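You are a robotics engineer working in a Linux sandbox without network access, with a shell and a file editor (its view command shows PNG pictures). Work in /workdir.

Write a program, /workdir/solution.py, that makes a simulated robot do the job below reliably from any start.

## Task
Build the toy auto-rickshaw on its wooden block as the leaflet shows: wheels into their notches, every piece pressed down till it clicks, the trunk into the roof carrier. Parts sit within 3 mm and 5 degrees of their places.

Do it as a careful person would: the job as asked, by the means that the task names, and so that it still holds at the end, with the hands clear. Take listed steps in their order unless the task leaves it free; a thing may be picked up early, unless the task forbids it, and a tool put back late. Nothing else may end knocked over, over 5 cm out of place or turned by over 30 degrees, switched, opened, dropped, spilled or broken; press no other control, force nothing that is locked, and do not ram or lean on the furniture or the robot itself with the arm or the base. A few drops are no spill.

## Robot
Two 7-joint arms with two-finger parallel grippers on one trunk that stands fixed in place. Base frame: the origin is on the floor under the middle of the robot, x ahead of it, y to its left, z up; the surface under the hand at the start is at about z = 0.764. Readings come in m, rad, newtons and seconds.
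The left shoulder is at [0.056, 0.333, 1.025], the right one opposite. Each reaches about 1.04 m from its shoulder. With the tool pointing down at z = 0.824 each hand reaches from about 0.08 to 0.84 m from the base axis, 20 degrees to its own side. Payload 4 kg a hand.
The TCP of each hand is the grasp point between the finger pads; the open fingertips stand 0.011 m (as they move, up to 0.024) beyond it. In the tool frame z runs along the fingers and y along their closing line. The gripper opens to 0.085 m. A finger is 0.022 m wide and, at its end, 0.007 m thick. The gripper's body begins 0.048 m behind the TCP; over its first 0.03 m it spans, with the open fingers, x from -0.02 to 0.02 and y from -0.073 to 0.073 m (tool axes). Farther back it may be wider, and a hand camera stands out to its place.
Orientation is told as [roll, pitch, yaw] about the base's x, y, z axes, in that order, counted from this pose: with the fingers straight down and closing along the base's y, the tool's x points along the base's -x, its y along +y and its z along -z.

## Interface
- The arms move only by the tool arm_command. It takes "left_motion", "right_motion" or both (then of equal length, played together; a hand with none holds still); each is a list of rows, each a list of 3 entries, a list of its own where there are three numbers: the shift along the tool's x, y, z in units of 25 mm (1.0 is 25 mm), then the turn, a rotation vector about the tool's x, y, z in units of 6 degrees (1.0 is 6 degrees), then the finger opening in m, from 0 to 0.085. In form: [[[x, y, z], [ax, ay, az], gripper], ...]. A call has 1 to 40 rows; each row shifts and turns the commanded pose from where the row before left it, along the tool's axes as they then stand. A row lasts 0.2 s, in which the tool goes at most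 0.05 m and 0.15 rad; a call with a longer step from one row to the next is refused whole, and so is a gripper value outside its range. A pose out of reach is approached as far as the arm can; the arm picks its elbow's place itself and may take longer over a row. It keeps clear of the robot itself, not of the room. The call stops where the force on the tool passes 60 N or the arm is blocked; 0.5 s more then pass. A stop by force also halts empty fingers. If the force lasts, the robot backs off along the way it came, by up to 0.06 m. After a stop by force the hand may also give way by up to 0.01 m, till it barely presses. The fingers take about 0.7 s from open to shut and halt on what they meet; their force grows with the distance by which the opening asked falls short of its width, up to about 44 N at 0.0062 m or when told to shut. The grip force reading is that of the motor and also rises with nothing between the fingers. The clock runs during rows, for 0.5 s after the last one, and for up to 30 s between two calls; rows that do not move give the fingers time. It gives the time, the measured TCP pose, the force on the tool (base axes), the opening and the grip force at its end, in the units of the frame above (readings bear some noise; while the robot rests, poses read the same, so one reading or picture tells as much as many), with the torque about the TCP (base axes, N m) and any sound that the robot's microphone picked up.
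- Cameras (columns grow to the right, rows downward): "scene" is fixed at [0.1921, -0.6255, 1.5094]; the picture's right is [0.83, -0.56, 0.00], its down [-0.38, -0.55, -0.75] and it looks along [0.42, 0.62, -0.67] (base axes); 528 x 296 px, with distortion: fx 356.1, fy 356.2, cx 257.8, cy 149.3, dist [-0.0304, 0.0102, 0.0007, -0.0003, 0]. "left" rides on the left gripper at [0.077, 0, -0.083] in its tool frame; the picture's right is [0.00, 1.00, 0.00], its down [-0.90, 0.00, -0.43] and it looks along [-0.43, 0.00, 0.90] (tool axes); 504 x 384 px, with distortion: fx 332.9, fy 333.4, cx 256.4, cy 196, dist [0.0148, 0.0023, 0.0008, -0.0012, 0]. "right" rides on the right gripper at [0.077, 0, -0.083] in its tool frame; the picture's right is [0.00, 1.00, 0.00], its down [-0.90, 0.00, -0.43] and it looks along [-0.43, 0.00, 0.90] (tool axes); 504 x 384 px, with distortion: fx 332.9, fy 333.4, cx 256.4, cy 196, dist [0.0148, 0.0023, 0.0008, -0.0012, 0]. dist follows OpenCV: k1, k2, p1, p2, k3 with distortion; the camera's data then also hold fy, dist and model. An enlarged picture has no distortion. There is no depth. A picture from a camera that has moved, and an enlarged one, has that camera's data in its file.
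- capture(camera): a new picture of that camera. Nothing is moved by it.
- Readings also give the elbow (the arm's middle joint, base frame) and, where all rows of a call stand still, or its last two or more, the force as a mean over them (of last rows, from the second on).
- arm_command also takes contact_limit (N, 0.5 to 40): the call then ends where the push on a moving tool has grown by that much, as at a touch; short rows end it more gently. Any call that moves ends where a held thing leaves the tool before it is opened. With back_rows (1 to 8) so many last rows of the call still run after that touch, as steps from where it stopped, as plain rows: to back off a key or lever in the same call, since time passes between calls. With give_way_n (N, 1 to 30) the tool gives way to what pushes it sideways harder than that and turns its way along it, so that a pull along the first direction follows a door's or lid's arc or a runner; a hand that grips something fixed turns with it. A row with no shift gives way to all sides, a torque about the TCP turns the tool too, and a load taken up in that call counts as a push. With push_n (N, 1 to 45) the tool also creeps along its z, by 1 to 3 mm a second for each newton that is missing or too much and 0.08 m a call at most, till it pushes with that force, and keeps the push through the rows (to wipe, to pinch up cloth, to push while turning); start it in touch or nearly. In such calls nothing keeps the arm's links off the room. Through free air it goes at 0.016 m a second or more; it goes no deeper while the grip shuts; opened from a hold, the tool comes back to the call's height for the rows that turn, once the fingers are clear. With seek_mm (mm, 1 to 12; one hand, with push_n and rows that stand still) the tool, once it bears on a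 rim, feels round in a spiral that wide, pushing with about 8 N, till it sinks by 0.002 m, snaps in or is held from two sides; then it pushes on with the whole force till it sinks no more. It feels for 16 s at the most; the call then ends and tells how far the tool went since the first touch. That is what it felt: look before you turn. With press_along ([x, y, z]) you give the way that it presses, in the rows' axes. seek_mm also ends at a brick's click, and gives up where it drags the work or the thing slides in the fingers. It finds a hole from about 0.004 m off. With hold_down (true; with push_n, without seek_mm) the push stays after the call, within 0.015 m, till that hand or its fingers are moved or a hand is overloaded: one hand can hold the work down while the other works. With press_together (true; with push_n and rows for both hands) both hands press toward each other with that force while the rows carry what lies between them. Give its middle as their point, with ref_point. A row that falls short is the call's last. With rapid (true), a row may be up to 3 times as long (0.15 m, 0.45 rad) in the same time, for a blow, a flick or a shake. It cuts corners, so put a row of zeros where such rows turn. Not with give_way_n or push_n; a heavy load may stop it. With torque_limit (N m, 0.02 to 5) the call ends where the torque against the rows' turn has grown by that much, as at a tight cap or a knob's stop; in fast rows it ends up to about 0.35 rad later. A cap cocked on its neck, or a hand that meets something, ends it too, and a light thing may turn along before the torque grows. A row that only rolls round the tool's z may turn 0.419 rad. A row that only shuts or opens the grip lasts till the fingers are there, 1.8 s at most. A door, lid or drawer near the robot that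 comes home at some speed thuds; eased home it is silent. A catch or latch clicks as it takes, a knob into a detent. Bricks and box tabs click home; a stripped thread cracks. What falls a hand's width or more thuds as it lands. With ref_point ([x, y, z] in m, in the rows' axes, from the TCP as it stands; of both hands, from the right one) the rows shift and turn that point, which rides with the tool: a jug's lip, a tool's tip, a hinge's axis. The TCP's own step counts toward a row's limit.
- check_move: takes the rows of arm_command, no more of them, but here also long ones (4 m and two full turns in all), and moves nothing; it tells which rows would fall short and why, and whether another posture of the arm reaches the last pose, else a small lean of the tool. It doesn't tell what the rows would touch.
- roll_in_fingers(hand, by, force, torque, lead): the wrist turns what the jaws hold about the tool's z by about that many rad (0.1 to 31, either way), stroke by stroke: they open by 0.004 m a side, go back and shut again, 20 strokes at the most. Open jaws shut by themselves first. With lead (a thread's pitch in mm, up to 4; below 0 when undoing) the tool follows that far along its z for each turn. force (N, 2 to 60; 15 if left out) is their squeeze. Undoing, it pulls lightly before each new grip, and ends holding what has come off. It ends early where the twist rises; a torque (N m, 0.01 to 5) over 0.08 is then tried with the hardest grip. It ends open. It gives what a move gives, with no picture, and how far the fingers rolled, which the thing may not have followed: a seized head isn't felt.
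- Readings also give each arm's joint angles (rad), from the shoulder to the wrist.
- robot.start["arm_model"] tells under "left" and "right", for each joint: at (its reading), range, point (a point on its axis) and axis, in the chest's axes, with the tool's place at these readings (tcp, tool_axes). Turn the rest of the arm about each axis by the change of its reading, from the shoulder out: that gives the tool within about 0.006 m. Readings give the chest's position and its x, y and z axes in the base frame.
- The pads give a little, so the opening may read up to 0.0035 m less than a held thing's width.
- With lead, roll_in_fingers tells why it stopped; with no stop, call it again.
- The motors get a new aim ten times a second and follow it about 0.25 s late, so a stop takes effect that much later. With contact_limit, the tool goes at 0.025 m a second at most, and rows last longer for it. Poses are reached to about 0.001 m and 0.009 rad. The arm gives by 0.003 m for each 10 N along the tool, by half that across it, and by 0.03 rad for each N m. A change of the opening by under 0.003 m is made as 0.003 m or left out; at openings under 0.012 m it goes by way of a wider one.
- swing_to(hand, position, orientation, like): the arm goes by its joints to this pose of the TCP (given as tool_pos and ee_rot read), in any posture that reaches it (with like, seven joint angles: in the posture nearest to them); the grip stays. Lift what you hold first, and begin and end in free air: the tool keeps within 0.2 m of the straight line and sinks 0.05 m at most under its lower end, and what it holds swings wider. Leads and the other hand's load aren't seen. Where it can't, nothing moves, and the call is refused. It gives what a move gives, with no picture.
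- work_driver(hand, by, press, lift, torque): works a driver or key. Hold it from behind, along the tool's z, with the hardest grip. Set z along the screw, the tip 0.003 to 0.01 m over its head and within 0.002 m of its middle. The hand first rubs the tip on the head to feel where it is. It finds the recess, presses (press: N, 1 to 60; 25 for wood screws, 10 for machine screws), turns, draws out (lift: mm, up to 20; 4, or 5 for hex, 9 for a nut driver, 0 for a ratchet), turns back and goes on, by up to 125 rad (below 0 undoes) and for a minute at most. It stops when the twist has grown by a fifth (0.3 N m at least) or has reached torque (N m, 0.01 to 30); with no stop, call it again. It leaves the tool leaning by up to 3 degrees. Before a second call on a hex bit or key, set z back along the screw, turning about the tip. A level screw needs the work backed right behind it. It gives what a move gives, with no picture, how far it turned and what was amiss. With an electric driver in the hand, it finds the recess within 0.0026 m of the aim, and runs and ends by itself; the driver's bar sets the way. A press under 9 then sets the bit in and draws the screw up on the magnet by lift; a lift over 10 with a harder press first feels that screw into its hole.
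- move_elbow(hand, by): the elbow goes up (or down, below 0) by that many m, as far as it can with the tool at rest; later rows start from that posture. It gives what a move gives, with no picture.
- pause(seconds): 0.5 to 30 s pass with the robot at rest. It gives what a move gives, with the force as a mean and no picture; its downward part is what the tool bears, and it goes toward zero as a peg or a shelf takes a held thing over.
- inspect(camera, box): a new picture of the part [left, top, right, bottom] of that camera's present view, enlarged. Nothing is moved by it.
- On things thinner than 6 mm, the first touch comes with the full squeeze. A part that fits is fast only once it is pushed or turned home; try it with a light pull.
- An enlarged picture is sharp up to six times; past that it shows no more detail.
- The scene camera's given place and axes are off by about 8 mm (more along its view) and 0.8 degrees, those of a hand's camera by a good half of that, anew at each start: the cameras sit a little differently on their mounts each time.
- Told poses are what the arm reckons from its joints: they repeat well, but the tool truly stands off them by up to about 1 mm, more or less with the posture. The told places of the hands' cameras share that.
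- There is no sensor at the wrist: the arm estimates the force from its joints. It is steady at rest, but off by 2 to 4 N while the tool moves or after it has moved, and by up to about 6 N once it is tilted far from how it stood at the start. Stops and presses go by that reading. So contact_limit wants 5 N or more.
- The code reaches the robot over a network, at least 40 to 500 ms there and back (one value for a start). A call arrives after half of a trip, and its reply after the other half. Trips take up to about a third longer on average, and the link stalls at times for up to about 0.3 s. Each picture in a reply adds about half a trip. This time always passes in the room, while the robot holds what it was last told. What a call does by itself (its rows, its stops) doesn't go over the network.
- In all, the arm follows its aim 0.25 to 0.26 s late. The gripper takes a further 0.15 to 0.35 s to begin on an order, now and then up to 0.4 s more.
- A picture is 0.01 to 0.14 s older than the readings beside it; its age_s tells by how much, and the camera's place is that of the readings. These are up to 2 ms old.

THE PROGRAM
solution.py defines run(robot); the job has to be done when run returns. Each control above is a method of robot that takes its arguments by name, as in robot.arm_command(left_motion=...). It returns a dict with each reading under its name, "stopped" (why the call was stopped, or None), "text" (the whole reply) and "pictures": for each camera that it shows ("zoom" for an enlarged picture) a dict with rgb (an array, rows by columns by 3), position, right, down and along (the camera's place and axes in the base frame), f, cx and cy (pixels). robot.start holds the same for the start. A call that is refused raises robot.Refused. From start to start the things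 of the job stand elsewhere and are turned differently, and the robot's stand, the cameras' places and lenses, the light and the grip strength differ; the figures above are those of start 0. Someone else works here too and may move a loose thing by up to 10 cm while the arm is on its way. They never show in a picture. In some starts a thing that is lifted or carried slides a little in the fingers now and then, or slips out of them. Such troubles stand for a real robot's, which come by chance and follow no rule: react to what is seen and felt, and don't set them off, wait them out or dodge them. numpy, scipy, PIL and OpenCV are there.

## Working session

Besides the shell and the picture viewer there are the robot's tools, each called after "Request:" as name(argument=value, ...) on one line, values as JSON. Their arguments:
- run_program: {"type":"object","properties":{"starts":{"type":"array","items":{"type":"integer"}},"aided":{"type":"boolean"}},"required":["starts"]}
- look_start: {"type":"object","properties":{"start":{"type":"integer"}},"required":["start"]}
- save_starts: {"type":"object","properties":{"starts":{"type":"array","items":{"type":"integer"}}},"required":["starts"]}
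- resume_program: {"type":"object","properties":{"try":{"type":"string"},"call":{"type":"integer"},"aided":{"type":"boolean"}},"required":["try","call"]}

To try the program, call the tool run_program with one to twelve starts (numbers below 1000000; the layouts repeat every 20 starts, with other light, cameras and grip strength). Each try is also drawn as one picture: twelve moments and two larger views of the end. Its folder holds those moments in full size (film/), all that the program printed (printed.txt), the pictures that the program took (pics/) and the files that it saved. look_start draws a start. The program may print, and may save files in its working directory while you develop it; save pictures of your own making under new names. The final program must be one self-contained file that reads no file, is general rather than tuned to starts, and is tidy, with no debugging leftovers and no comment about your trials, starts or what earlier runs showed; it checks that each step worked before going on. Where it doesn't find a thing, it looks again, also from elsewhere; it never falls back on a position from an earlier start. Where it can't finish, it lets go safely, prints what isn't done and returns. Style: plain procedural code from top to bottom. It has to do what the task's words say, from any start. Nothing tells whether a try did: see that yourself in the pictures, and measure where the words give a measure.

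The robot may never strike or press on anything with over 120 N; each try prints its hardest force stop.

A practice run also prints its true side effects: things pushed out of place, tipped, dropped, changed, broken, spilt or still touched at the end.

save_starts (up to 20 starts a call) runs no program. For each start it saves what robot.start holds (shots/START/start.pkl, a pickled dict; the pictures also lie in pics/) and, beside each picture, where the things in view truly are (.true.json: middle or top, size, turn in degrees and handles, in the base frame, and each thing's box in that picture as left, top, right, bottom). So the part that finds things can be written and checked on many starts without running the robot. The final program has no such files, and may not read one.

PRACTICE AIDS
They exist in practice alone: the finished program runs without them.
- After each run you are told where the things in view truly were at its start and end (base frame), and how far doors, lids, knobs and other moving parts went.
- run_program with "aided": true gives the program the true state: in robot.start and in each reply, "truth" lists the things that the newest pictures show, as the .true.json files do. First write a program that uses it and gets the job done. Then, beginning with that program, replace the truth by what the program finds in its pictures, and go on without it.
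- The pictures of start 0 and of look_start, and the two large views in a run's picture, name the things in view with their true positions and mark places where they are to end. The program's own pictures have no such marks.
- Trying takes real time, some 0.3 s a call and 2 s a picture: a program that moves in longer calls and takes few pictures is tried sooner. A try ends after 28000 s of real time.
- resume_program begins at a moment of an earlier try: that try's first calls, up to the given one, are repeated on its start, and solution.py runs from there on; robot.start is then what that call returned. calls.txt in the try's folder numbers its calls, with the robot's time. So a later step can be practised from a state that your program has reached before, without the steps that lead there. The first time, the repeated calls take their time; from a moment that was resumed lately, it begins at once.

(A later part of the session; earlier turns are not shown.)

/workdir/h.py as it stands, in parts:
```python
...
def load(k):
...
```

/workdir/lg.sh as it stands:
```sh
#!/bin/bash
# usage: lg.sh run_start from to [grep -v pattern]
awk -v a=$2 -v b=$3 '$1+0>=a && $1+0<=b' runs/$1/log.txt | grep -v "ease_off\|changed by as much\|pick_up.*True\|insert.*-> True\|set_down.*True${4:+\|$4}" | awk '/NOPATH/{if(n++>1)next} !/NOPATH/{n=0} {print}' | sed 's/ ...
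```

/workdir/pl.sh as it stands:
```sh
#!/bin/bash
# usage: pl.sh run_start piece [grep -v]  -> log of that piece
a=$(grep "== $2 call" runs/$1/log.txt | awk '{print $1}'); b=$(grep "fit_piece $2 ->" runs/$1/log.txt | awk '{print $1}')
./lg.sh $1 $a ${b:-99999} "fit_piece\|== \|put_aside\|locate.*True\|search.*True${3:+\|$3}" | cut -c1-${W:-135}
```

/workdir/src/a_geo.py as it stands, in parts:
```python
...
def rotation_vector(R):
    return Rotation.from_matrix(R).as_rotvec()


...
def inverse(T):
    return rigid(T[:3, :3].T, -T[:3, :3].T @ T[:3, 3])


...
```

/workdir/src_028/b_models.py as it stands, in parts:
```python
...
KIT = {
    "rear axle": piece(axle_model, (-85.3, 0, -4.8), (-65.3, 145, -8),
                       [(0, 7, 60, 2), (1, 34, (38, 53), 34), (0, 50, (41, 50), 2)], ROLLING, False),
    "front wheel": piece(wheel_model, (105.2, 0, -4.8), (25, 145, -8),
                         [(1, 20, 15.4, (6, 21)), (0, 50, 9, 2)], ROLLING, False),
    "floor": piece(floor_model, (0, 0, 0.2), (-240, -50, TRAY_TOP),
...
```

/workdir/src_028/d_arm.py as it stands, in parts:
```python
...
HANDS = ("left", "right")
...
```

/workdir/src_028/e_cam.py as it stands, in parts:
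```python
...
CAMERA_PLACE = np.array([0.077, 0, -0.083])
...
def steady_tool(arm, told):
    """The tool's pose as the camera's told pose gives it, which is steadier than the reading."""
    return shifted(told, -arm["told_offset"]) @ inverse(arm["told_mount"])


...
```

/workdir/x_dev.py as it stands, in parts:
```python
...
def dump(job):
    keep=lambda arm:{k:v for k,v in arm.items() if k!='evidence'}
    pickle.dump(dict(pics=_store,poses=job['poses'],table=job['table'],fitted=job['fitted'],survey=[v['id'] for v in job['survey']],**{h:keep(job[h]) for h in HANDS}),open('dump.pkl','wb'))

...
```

```bash
cd /workdir && python t15.py 028 245 197 198 225 226 >/dev/null 2>&1; cp pics/t.png pics/t_a.png; python t15.py 028 249 98 99 100 101 >/dev/null 2>&1; cp pics/t.png pics/t_b.png; W=165 ./pl.sh 028_start249 "mudguard" "push_down\|check_grip" | tail -14; W=165 ./pl.sh 028_start249 "front wheel" | tail -8; cat t15.py
```

```text
 504 lower {10} at [-2.1 1.7 9.7] F [0.1 0.4 3.3] w36.0 
 512 lower {10} at [-4.6 3.6 10.1] F [0.6 0.5 5.2] w36.0 
 519 come_down {8} at [-7.0 2.0 16.1] F [0.4 -0.4 3.1] w36.0 
 519 insert mudguard -> False
 527 lower {6} at [-361.0 -60.0 -18.9] F [0.1 -0.4 2.4] w36.0 
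 554 study mudguard v147.. True 0.863 <-294.7 -59.1 -15.7|-4.0 11.7 -1.3>
 554 PLAN mudguard <-294.7 -59.1 -15.7|-4.0 11.7 -1.3> l w36 come48 go48 tilt 5>15 tip(4 0 14) 0s
 565 track v150 0.93 (-0.1 0 0.1|0.1 0 -0.1)
 585 lower {10} at [0.6 0.1 3.5] F [0.2 -3.0 2.5] w36.0 
 594 inspect_piece v165 v166 0.72 (-0.2 0 0.9|0.1 0.5 0) | l163 0.52(-0.5 -0.1 0) r164 0.77(0.2 -0.4 0.5)
 614 lower {8} at [67.7 0.6 37.2] F [-0.4 0.4 3.4] w0.0 
 622 ! heard: snap
 626 press_home mudguard -> right
 626 PLAN driver seat <-322.6 236.9 -28.9|-2.4 -67.4 83.4> l w34 come46 go46 tilt 22>45 tip(6 0 4) STOP <-204.9 -75.1 -17.7|0 0 169.9> 6s
 262 PLAN front wheel <25.0 97.9 -9.2|-0.2 -5.7 -102.3> r w15 come27 go27 tilt 6>0 tip(0 0 9) 2s
 273 track v53 0.80 (-9.4 -1.4 0.9|0 0 0)
 284 check_grip v56 v57 0.67 (0.9 0.2 1.7|0.3 0 -0.1) | r54 0.48(-2.2 2.7 0) l55 0.83(0.5 1.2 0.5)
 288 check_grip v60 v61 0.58 (-0.2 0 0.2|0 0 -0.1) | r58 0.46(-0.1 0.1 0) l59 0.81(0.6 1.1 0.6)
 294 lower {5} at [0.8 1.0 1.1] F [0.4 0.2 4.7] w14.9 
 294 check_grip v64 v65 0.57 (0.3 0 -0.3|0 0 0.1) | r62 0.44(0.1 -0.3 0) l63 0.61(0 1.6 0.9)
 298 inspect_piece v68 v69 0.61 (-1.4 0.1 0.7|0.4 0.4 0.2) | r66 0.49(-0.2 0.4 0) l67 0.78(0.6 0.8 0.6)
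 298 PLAN floor <-240.6 -49.8 -23.8|0 -0.1 0> l w8 come20 go20 tilt 0>0 tip(-13 -0 17) 1s
from h import *
run,start=sys.argv[1:3]
job,V=load_dump(run,int(start))
ims=[]
for a in sys.argv[3:]:
    i,*nm=a.split(':'); v=V[int(i)]
    items=[]
    if 'h' in nm:
        items=[(job['shapes'][v['holds']],steady_tool(job[v['hand']],v['told'])@v['grip'])] if v['holds'] else [(job['shapes'][v['other'][2]],v['other'][0]@v['other'][3])]
    items+=[(job['shapes'][n],v['poses'][n]) for n in job['shapes'] if n in v['poses'] and any(x in n for x in nm if x!='h')]
    im=draw(v,items); cv2.putText(im,str(i),(5,20),0,0.6,(0,0,255),2); ims.append(im)
n=3 if len(ims)>4 else 2
while len(ims)%n: ims.append(np.zeros_like(ims[0]))
ims=[cv2.resize(i,(504,383)) for i in ims]
cv2.imwrite('pics/t.png',np.vstack([np.hstack(ims[k:k+n]) for k in range(0,len(ims),n)]))
```

View /workdir/pics/t_a.png

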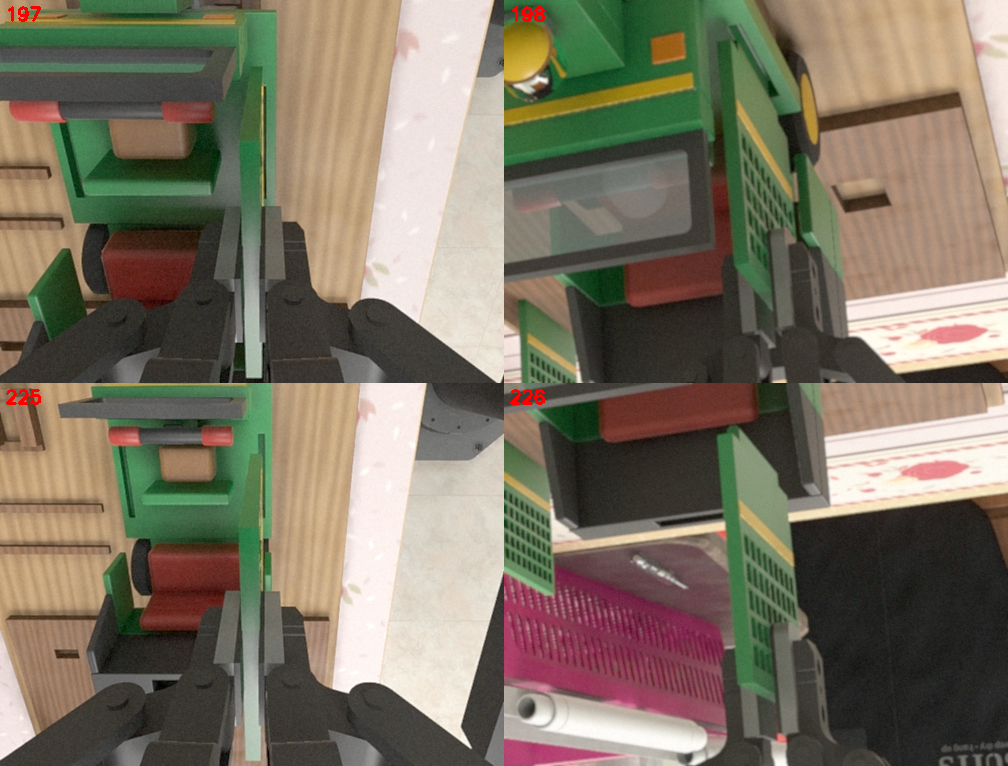

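View /workdir/pics/t_b.png

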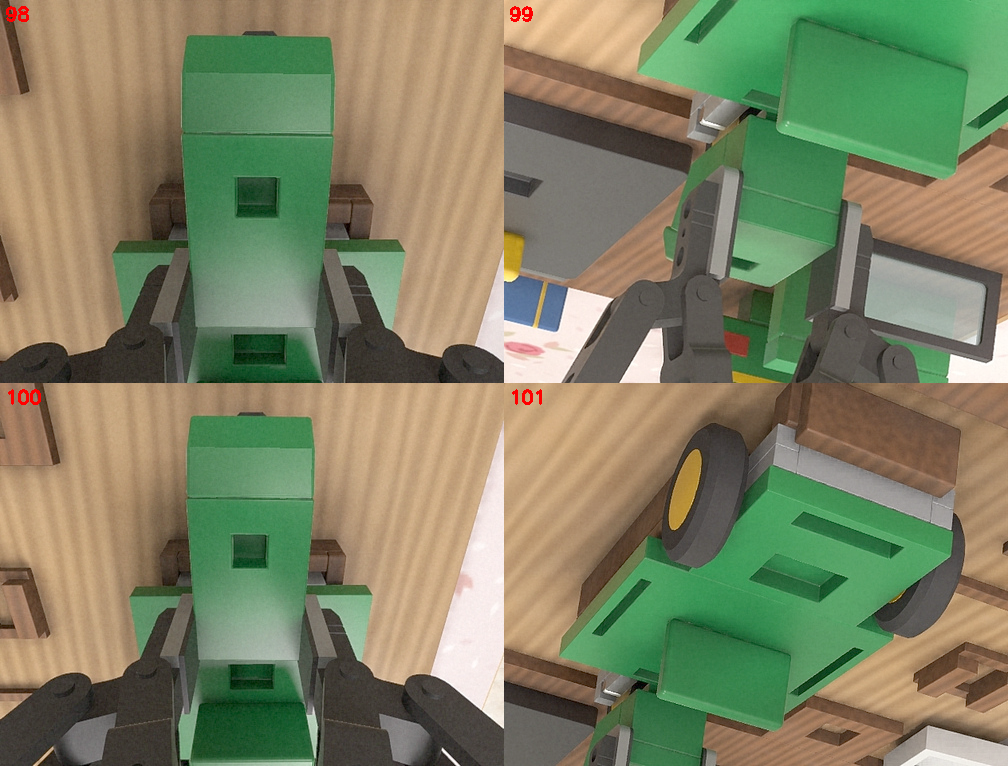

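```bash
cd /workdir && cat > t47.py <<'E'
from t42 import *
run,st=sys.argv[1:3]; D=pickle.load(open(f'runs/{run}_start{st}/dump.pkl','rb'))
for i in map(int,sys.argv[3:]):
    p=D['pics'][i]; T=steady_tool(D[p['hand']],p['told']); F=p['poses']['frame']
    H_=inverse(F@KIT[p['holds']]['place'])@T@p['grip']
    print(i,p['hand'],'held-home',H_[:3,3]*1000,np.degrees(rotation_vector(H_[:3,:3])),'frame',F[:3,3]*1000,'%.1f'%np.degrees(np.arctan2(F[1,0],F[0,0])),'tool',T[:3,3]*1000)
for h in HANDS:
    a=D[h]; e=np.array([(steady_tool(a,t)-r)[:3,3] for r,t in a['pairs']])*1000
    print(h,'steady-reading: sd',e.std(0),'max',np.abs(e).max(0),'offset',a['told_offset']*1000,'n>2mm',(np.linalg.norm(e,axis=1)>2).sum(),len(e))
E
OMP_NUM_THREADS=1 python t47.py 028 249 94 98 102 106 110 114 118; grep -n "come_down\|lower\|stopped\| !" runs/028_start249/log.txt | sed -n '12,20p' | cut -c1-220; OMP_NUM_THREADS=1 python t47.py 028 245 193 197 201 205 225 229 245
```

```text
94 right held-home [ 3.58 -1.25 34.3 ] [-0.09 -0.28  0.36] frame [540.54 -93.56 804.24] -90.1 tool [ 539.23 -160.5   880.79]
98 right held-home [-0.36 -0.13 12.51] [ 0.07  0.28 -0.22] frame [540.54 -93.56 804.24] -90.1 tool [ 540.55 -158.36  859.75]
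102 right held-home [-0.65  0.22 13.99] [-0.05  0.12 -0.39] frame [540.54 -93.56 804.24] -90.1 tool [ 540.92 -157.98  861.36]
106 right held-home [ 0.93 -0.24 11.81] [0.16 0.06 0.27] frame [540.54 -93.56 804.24] -90.1 tool [ 540.53 -159.57  859.57]
110 right held-home [ 3.94 -1.2  34.54] [ 0.03 -0.05  0.03] frame [540.54 -93.56 804.24] -90.1 tool [ 539.49 -162.46  882.11]
114 right held-home [-0.13 -0.81 11.93] [ 0.11 -0.12  0.09] frame [540.54 -93.56 804.24] -90.1 tool [ 539.94 -158.37  859.5 ]
118 right held-home [ 0.09 -2.04 13.99] [-0.19  0.16  0.12] frame [540.54 -93.56 804.24] -90.1 tool [ 539.02 -158.77  861.57]
left steady-reading: sd [0.24 0.18 0.16] max [0.62 0.68 0.38] offset [-0.23  0.58 -0.07] n>2mm 0 174
right steady-reading: sd [1.5  1.62 0.7 ] max [3.69 3.83 2.09] offset [ 1.88  0.48 -0.25] n>2mm 99 158
70: 446   lower {contact_limit:10} at [-2.5, 1.3, 9.2] F [-0.6, 1.1, 2.8] w36.0 
73: 453     ! stopped in row 8 (right hand): the force on the tool changed by as much as was asked; the commanded pose now lies on the row's lin
74: 453   lower {contact_limit:10} at [-3.7, 3.1, 9.6] F [-0.7, -0.6, 2.9] w36.0 
78: 466     ! stopped in row 7 (right hand): the force on the tool changed by as much as was asked; the commanded pose now lies on the row's lin
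79: 466   lower {contact_limit:10} at [-3.6, -0.5, 9.5] F [-0.7, -0.4, 3.7] w36.0 
82: 475     ! stopped in row 7 (right hand): the force on the tool changed by as much as was asked; the commanded pose now lies on the row's lin
83: 475   lower {contact_limit:10} at [-5.1, 1.8, 10.0] F [-0.5, -0.1, 2.7] w36.0 
86: 483     ! stopped in row 7 (right hand): the force on the tool changed by as much as was asked; the commanded pose now lies on the row's lin
87: 483   lower {contact_limit:10} at [-2.2, 0.1, 9.5] F [-0.4, -0.9, 3.8] w36.0 
193 left held-home [  0.48   0.44 103.27] [-0.12 -0.09  0.17] frame [490.31  55.16 804.63] -89.6 tool [442.86  62.36 998.51]
197 left held-home [ 0.01  1.2  12.46] [ 0.23  0.2  -0.15] frame [491.36  55.45 804.63] -89.7 tool [444.17  63.1  907.51]
201 left held-home [-0.62 -0.06 12.49] [0.07 0.46 0.03] frame [491.59  55.23 804.63] -89.8 tool [443.49  63.28 907.13]
205 left held-home [ 0.2   0.21 11.95] [-0.12 -0.17  0.  ] frame [491.58  55.21 804.63] -89.8 tool [444.12  65.   906.02]
225 left held-home [ -0.3   -0.32 105.32] [ 0.12 -0.12  0.32] frame [491.48  55.14 804.63] -89.9 tool [443.27  68.05 998.8 ]
229 left held-home [-1.73  0.06 11.63] [ 0.03 -0.09 -0.22] frame [491.49  55.01 804.63] -89.8 tool [443.76  69.26 905.29]
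245 left held-home [-1.84 -0.   13.03] [-0.24 -0.16  0.25] frame [491.46  55.65 804.63] -90.1 tool [444.25  71.15 906.74]
left steady-reading: sd [0.14 0.17 0.21] max [0.39 0.54 0.6 ] offset [ 0.6  -0.01 -0.04] n>2mm 0 189
right steady-reading: sd [0.16 0.2  0.2 ] max [0.42 0.53 0.51] offset [-0.74 -0.88  0.39] n>2mm 0 175
```

```bash
cd /workdir && ls && wc -l src/*.py && cat build.sh
```

```text
a.txt
b.txt
base0.py
base1.py
build.sh
bundle.pkl
bundle.py
cache
cal13.pkl
calib0.py
fitm.py
h.py
lg.sh
log.txt
mont.py
o0.txt
o1
o1.txt
o2
ortho.py
params.json
pics
pl.sh
pm.py
rect.py
res.sh
runs
shots
show.py
solution.py
src
src_016
src_019
src_020
src_022
src_023
src_026
src_027
src_028
st.py
start0
stitch.py
sv.py
t1.py
t10.py
t11.py
t12.py
t13.py
t14.py
t15.py
t16.py
t17.py
t18.py
t19.py
t2.py
t20.py
t21.py
t22.py
t23.py
t24.py
t25.py
t26.py
t27.py
t28.py
t29.py
t3.py
t30.py
t31.py
t32.py
t33.py
t34.py
t35.py
t36.py
t37.py
t4.py
t40.py
t41.py
t42.py
t43.py
t44.py
t45.py
t46.py
t47.py
t5.py
t6.py
t7.py
t8.py
t9.py
tab.py
tab.txt
tidy1.py
x_cfg.py
x_collect.py
x_dev.py
x_exp.py
x_res.py
x_study.py
x_tr.py
    17 src/0_head.py
   256 src/a_geo.py
   245 src/b_models.py
   115 src/c_edge.py
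   220 src/d_arm.py
    78 src/e_cam.py
    61 src/f_colour.py
    69 src/f_world.py
    98 src/g_scan.py
    78 src/h_cal.py
   161 src/i_find.py
   243 src/j_survey.py
   366 src/k_grasp.py
   133 src/l_sight.py
   331 src/l_work.py
    27 src/m_run.py
  2498 total
#!/bin/bash
# usage: build.sh [extra files] -> solution.py
cd /workdir; python - "$@" <<'PY'
import glob,sys
open('solution.py','w').write('\n\n\n'.join(open(f).read().strip('\n') for f in sorted(glob.glob('src/*.py'))+sys.argv[1:])+'\n')
PY
```

```bash
cd /workdir && cat src/e_cam.py && cat t47.py
```

```text
# ---------------------------------------------------------------- the hand cameras

CAMERA_PLACE = np.array([0.077, 0, -0.083])


def camera_pose(picture):
    axes = Rotation.from_matrix(np.array([picture["right"], picture["down"], picture["along"]]).T)
    return rigid(axes.as_matrix(), picture["position"])


def steady_tool(arm, told):
    """The tool's pose as the camera's told pose gives it, which is steadier than the reading."""
    return shifted(told, -arm["told_offset"]) @ inverse(arm["told_mount"])


def place_view(arm, view, others=()):
    """Gives the view its camera's pose and what is in its way: its own fingers and other (shape, pose) things."""
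    tool = steady_tool(arm, view["told"])
    view["T"] = tool @ arm["mount"]
    fingers = finger_shape(round(view["width"])), tool
    view["blockers"] = [(dict(shape, shrink=-MM), T) for shape, T in [fingers, *others]]
    view["free"] = cv2.erode(1 - silhouette(view, view["blockers"]), np.ones((7, 7)))


def take_picture(job, hand, points=None, margin=0.01):
    """A picture of the camera's whole view, or enlarged to show the points with a margin round them."""
    arm = job[hand]
    lens = arm["lens"]
    corners = np.array([[0, 0], lens["size"]])
    if points is not None:
        pixels, depth = project(dict(lens, T=arm["tool"] @ arm["mount"]), points)
        low, high = np.clip([pixels.min(0), pixels.max(0)], *corners)
        share = ((high - low + 2 * margin * lens["f"] / depth.mean()) / lens["size"]).max()
        half = lens["size"] * np.clip(share, 1 / 6, 1) / 2
        middle = np.clip((low + high) / 2, half, lens["size"] - half)
        corners = np.array([middle - half, middle + half])
    return enlarge(job, hand, corners)


def enlarge(job, hand, corners):
    arm = job[hand]
    picture = job["robot"].inspect(camera=hand, box=np.round(corners).astype(int).ravel().tolist())["pictures"]["zoom"]
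    told = camera_pose(picture)
    arm["pairs"].append((arm["reading"], told))
    view = dict(make_view(picture), hand=hand, told=told, width=arm["width"])
    arm["tool"] = steady_tool(arm, told)
    place_view(arm, view, hand_things(job, OTHER[hand])[:2])
    return view


def match_told_poses(arm):
    """Finds how the camera's told pose follows from the tool's reading: by its mount and a fixed shift."""
    pairs = arm["pairs"]
    turn = Rotation.from_matrix([(inverse(tool) @ told)[:3, :3] for tool, told in pairs]).mean().as_matrix()
    arm["told_mount"] = rigid(turn, CAMERA_PLACE)
    arm["told_offset"] = np.mean([told[:3, 3] - carry(tool, CAMERA_PLACE) for tool, told in pairs], 0)


def viewpoints(job, hand, target, sight, distance):
    """Reachable tool poses that look at the target along the line of sight, with their postures and strains."""
    mount = job[hand]["mount"]
    sight = unit(np.array(sight, float))
    aim = rotation(turn_between(mount[:3, :3] @ unit(np.array([0, -0.17, 1])), sight))
    tools = np.array([rigid(R, target - sight * distance - R @ mount[:3, 3])
                      for R in about(sight, np.arange(0, 360, 20)) @ aim])
    joints, strain = postures(hand, tools)
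    strain += np.where(tools[:, 2, 2] < -0.55, 1 + tools[:, 2, 2], np.inf)
    return tools[strain < np.inf], joints[strain < np.inf], strain[strain < np.inf]


def go_to_viewpoint(job, hand, target, sight, distance):
    tools, joints, strain = viewpoints(job, hand, target, sight, distance)
    effort = strain + 0.25 * np.abs(joints[:, 6] - job[hand]["joints"][6])
    things = obstacles(job)
    for tool in tools[np.argsort(effort)][:6]:
        if hand_clearance(tool, job[hand]["opening"], things, 0.02) >= 0.02 and travel(job, hand, tool, rest=2):
            return True
    return False
from t42 import *
run,st=sys.argv[1:3]; D=pickle.load(open(f'runs/{run}_start{st}/dump.pkl','rb'))
for i in map(int,sys.argv[3:]):
    p=D['pics'][i]; T=steady_tool(D[p['hand']],p['told']); F=p['poses']['frame']
    H_=inverse(F@KIT[p['holds']]['place'])@T@p['grip']
    print(i,p['hand'],'held-home',H_[:3,3]*1000,np.degrees(rotation_vector(H_[:3,:3])),'frame',F[:3,3]*1000,'%.1f'%np.degrees(np.arctan2(F[1,0],F[0,0])),'tool',T[:3,3]*1000)
for h in HANDS:
    a=D[h]; e=np.array([(steady_tool(a,t)-r)[:3,3] for r,t in a['pairs']])*1000
    print(h,'steady-reading: sd',e.std(0),'max',np.abs(e).max(0),'offset',a['told_offset']*1000,'n>2mm',(np.linalg.norm(e,axis=1)>2).sum(),len(e))
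```

```bash
cd /workdir && cat > t48.py <<'E'
from t42 import *
import glob
for f in sorted(glob.glob('runs/028_start*/dump.pkl')):
    D=pickle.load(open(f,'rb'))
    for h in HANDS:
        a=D[h]; P=a['pairs']
        R=np.array([r for r,t in P]); T=np.array([t for r,t in P])
        e=np.array([(steady_tool(a,t)-r)[:3,3] for r,t in P])*1000
        A=np.concatenate([R[:,:3,:3],np.tile(np.eye(3),(len(P),1,1))],2).reshape(-1,6)
        b=(T[:,:3,3]-R[:,:3,3]).ravel()
        x=np.linalg.lstsq(A,b,rcond=None)[0]
        res=(A@x-b).reshape(-1,3)*1000
        ang=np.degrees([np.linalg.norm(rotation_vector((inverse(r)@steady_tool(a,t))[:3,:3])) for r,t in P])
        print(f[9:17],h[0],len(P),'now sd',e.std(0).round(2),'fit place',((x[:3]-CAMERA_PLACE)*1000).round(2),'off',(x[3:]*1000).round(2),'res',res.std(0).round(2),'ang med %.2f max %.2f'%(np.median(ang),ang.max()))
    del D
E
python t48.py; grep -n "match_told_poses\|told_mount\|told_offset" src/*.py
```

```text
start240 l 134 now sd [0.17 0.17 0.17] fit place [-0.13 -0.   -0.07] off [ 0.46 -0.31 -0.14] res [0.14 0.17 0.17] ang med 0.05 max 0.14
start240 r 134 now sd [0.19 0.19 0.22] fit place [-0.11 -0.03  0.22] off [-0.96 -0.18  0.59] res [0.17 0.17 0.21] ang med 0.06 max 0.13
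start241 l 116 now sd [0.84 1.26 0.84] fit place [-1.18  0.03  2.26] off [ 0.59  0.11 -0.09] res [0.17 0.17 0.18] ang med 0.06 max 0.15
start241 r 126 now sd [0.19 0.17 0.16] fit place [-0.14  0.03 -0.06] off [-0.55 -0.96  0.34] res [0.17 0.15 0.18] ang med 0.07 max 0.14
start242 l 150 now sd [0.19 0.19 0.2 ] fit place [-0.15  0.02 -0.02] off [-0.7   0.1  -0.03] res [0.19 0.2  0.19] ang med 0.10 max 0.46
start242 r 137 now sd [0.2  0.2  0.17] fit place [-0.14 -0.02  0.1 ] off [1.03 0.81 0.51] res [0.19 0.17 0.18] ang med 0.11 max 0.17
start243 l 137 now sd [0.2  0.2  0.31] fit place [-0.14 -0.01  0.07] off [-0.63 -0.18 -0.03] res [0.15 0.18 0.2 ] ang med 0.17 max 0.29
start243 r 152 now sd [0.2  0.2  0.21] fit place [-0.14 -0.   -0.08] off [0.53 1.18 0.44] res [0.18 0.18 0.19] ang med 0.18 max 0.27
start244 l 114 now sd [0.16 0.12 0.24] fit place [-0.11  0.04 -0.02] off [-0.41 -0.36 -0.04] res [0.17 0.13 0.24] ang med 0.04 max 0.16
start244 r 127 now sd [0.2  0.16 0.19] fit place [-0.07  0.01  0.13] off [-0.01  1.13  0.56] res [0.2  0.14 0.19] ang med 0.09 max 0.18
start245 l 189 now sd [0.14 0.17 0.21] fit place [-0.1   0.03 -0.11] off [ 0.64  0.06 -0.16] res [0.16 0.15 0.17] ang med 0.09 max 0.22
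start245 r 175 now sd [0.16 0.2  0.2 ] fit place [-0.12  0.05 -0.04] off [-0.75 -0.87  0.41] res [0.19 0.16 0.16] ang med 0.16 max 0.28
start246 l 175 now sd [0.18 0.17 0.18] fit place [-0.14  0.01  0.01] off [ 0.56 -0.21 -0.08] res [0.16 0.15 0.18] ang med 0.07 max 0.14
start246 r 188 now sd [0.18 0.17 0.22] fit place [-0.12  0.    0.01] off [-0.97 -0.46  0.4 ] res [0.17 0.14 0.19] ang med 0.08 max 0.17
start247 l 122 now sd [0.21 0.16 0.25] fit place [-0.18 -0.07  0.  ] off [ 0.54  0.07 -0.02] res [0.17 0.14 0.2 ] ang med 0.08 max 0.25
start247 r 123 now sd [0.23 0.21 0.21] fit place [-0.14 -0.04  0.01] off [-0.52 -0.74  0.33] res [0.16 0.17 0.16] ang med 0.17 max 0.28
start248 l 129 now sd [0.17 0.2  0.2 ] fit place [-0.12 -0.02  0.07] off [ 0.41 -0.25 -0.  ] res [0.15 0.16 0.2 ] ang med 0.08 max 0.15
start248 r 132 now sd [0.26 0.23 0.23] fit place [-0.25 -0.01  0.25] off [-0.81 -0.3   0.32] res [0.18 0.16 0.17] ang med 0.08 max 0.16
start249 l 174 now sd [0.24 0.18 0.16] fit place [-0.17  0.04 -0.03] off [-0.03  0.59 -0.1 ] res [0.2  0.16 0.19] ang med 0.09 max 0.18
start249 r 158 now sd [1.5  1.62 0.7 ] fit place [2.47 0.01 1.21] off [ 0.91 -0.65  0.4 ] res [0.17 0.16 0.15] ang med 0.09 max 0.20
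start250 l 124 now sd [0.31 0.44 0.35] fit place [-0.47 -0.06  0.55] off [-0.4  -0.27 -0.14] res [0.16 0.14 0.19] ang med 0.07 max 0.15
start250 r 141 now sd [0.18 0.18 0.21] fit place [-0.11  0.02 -0.05] off [0.34 0.9  0.36] res [0.16 0.19 0.21] ang med 0.06 max 0.13
start256 l 113 now sd [0.14 0.17 0.15] fit place [-0.09 -0.   -0.05] off [ 0.03  0.53 -0.13] res [0.13 0.17 0.18] ang med 0.08 max 0.14
start256 r 128 now sd [0.14 0.18 0.18] fit place [-0.13  0.01  0.03] off [ 0.75 -0.71  0.44] res [0.15 0.16 0.18] ang med 0.07 max 0.17
src/e_cam.py:13:    return shifted(told, -arm["told_offset"]) @ inverse(arm["told_mount"])
src/e_cam.py:51:def match_told_poses(arm):
src/e_cam.py:55:    arm["told_mount"] = rigid(turn, CAMERA_PLACE)
src/e_cam.py:56:    arm["told_offset"] = np.mean([told[:3, 3] - carry(tool, CAMERA_PLACE) for tool, told in pairs], 0)
src/f_world.py:29:        match_told_poses(arm)
src/f_world.py:30:        arm["mount"] = arm["told_mount"]
src/h_cal.py:22:        return start @ changes[2], {hand: job[hand]["told_mount"] @ change for hand, change in zip(HANDS, changes)}
src/j_survey.py:88:        job[hand]["mount"] = job[hand]["told_mount"]
src/j_survey.py:98:        match_told_poses(job[hand])
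```

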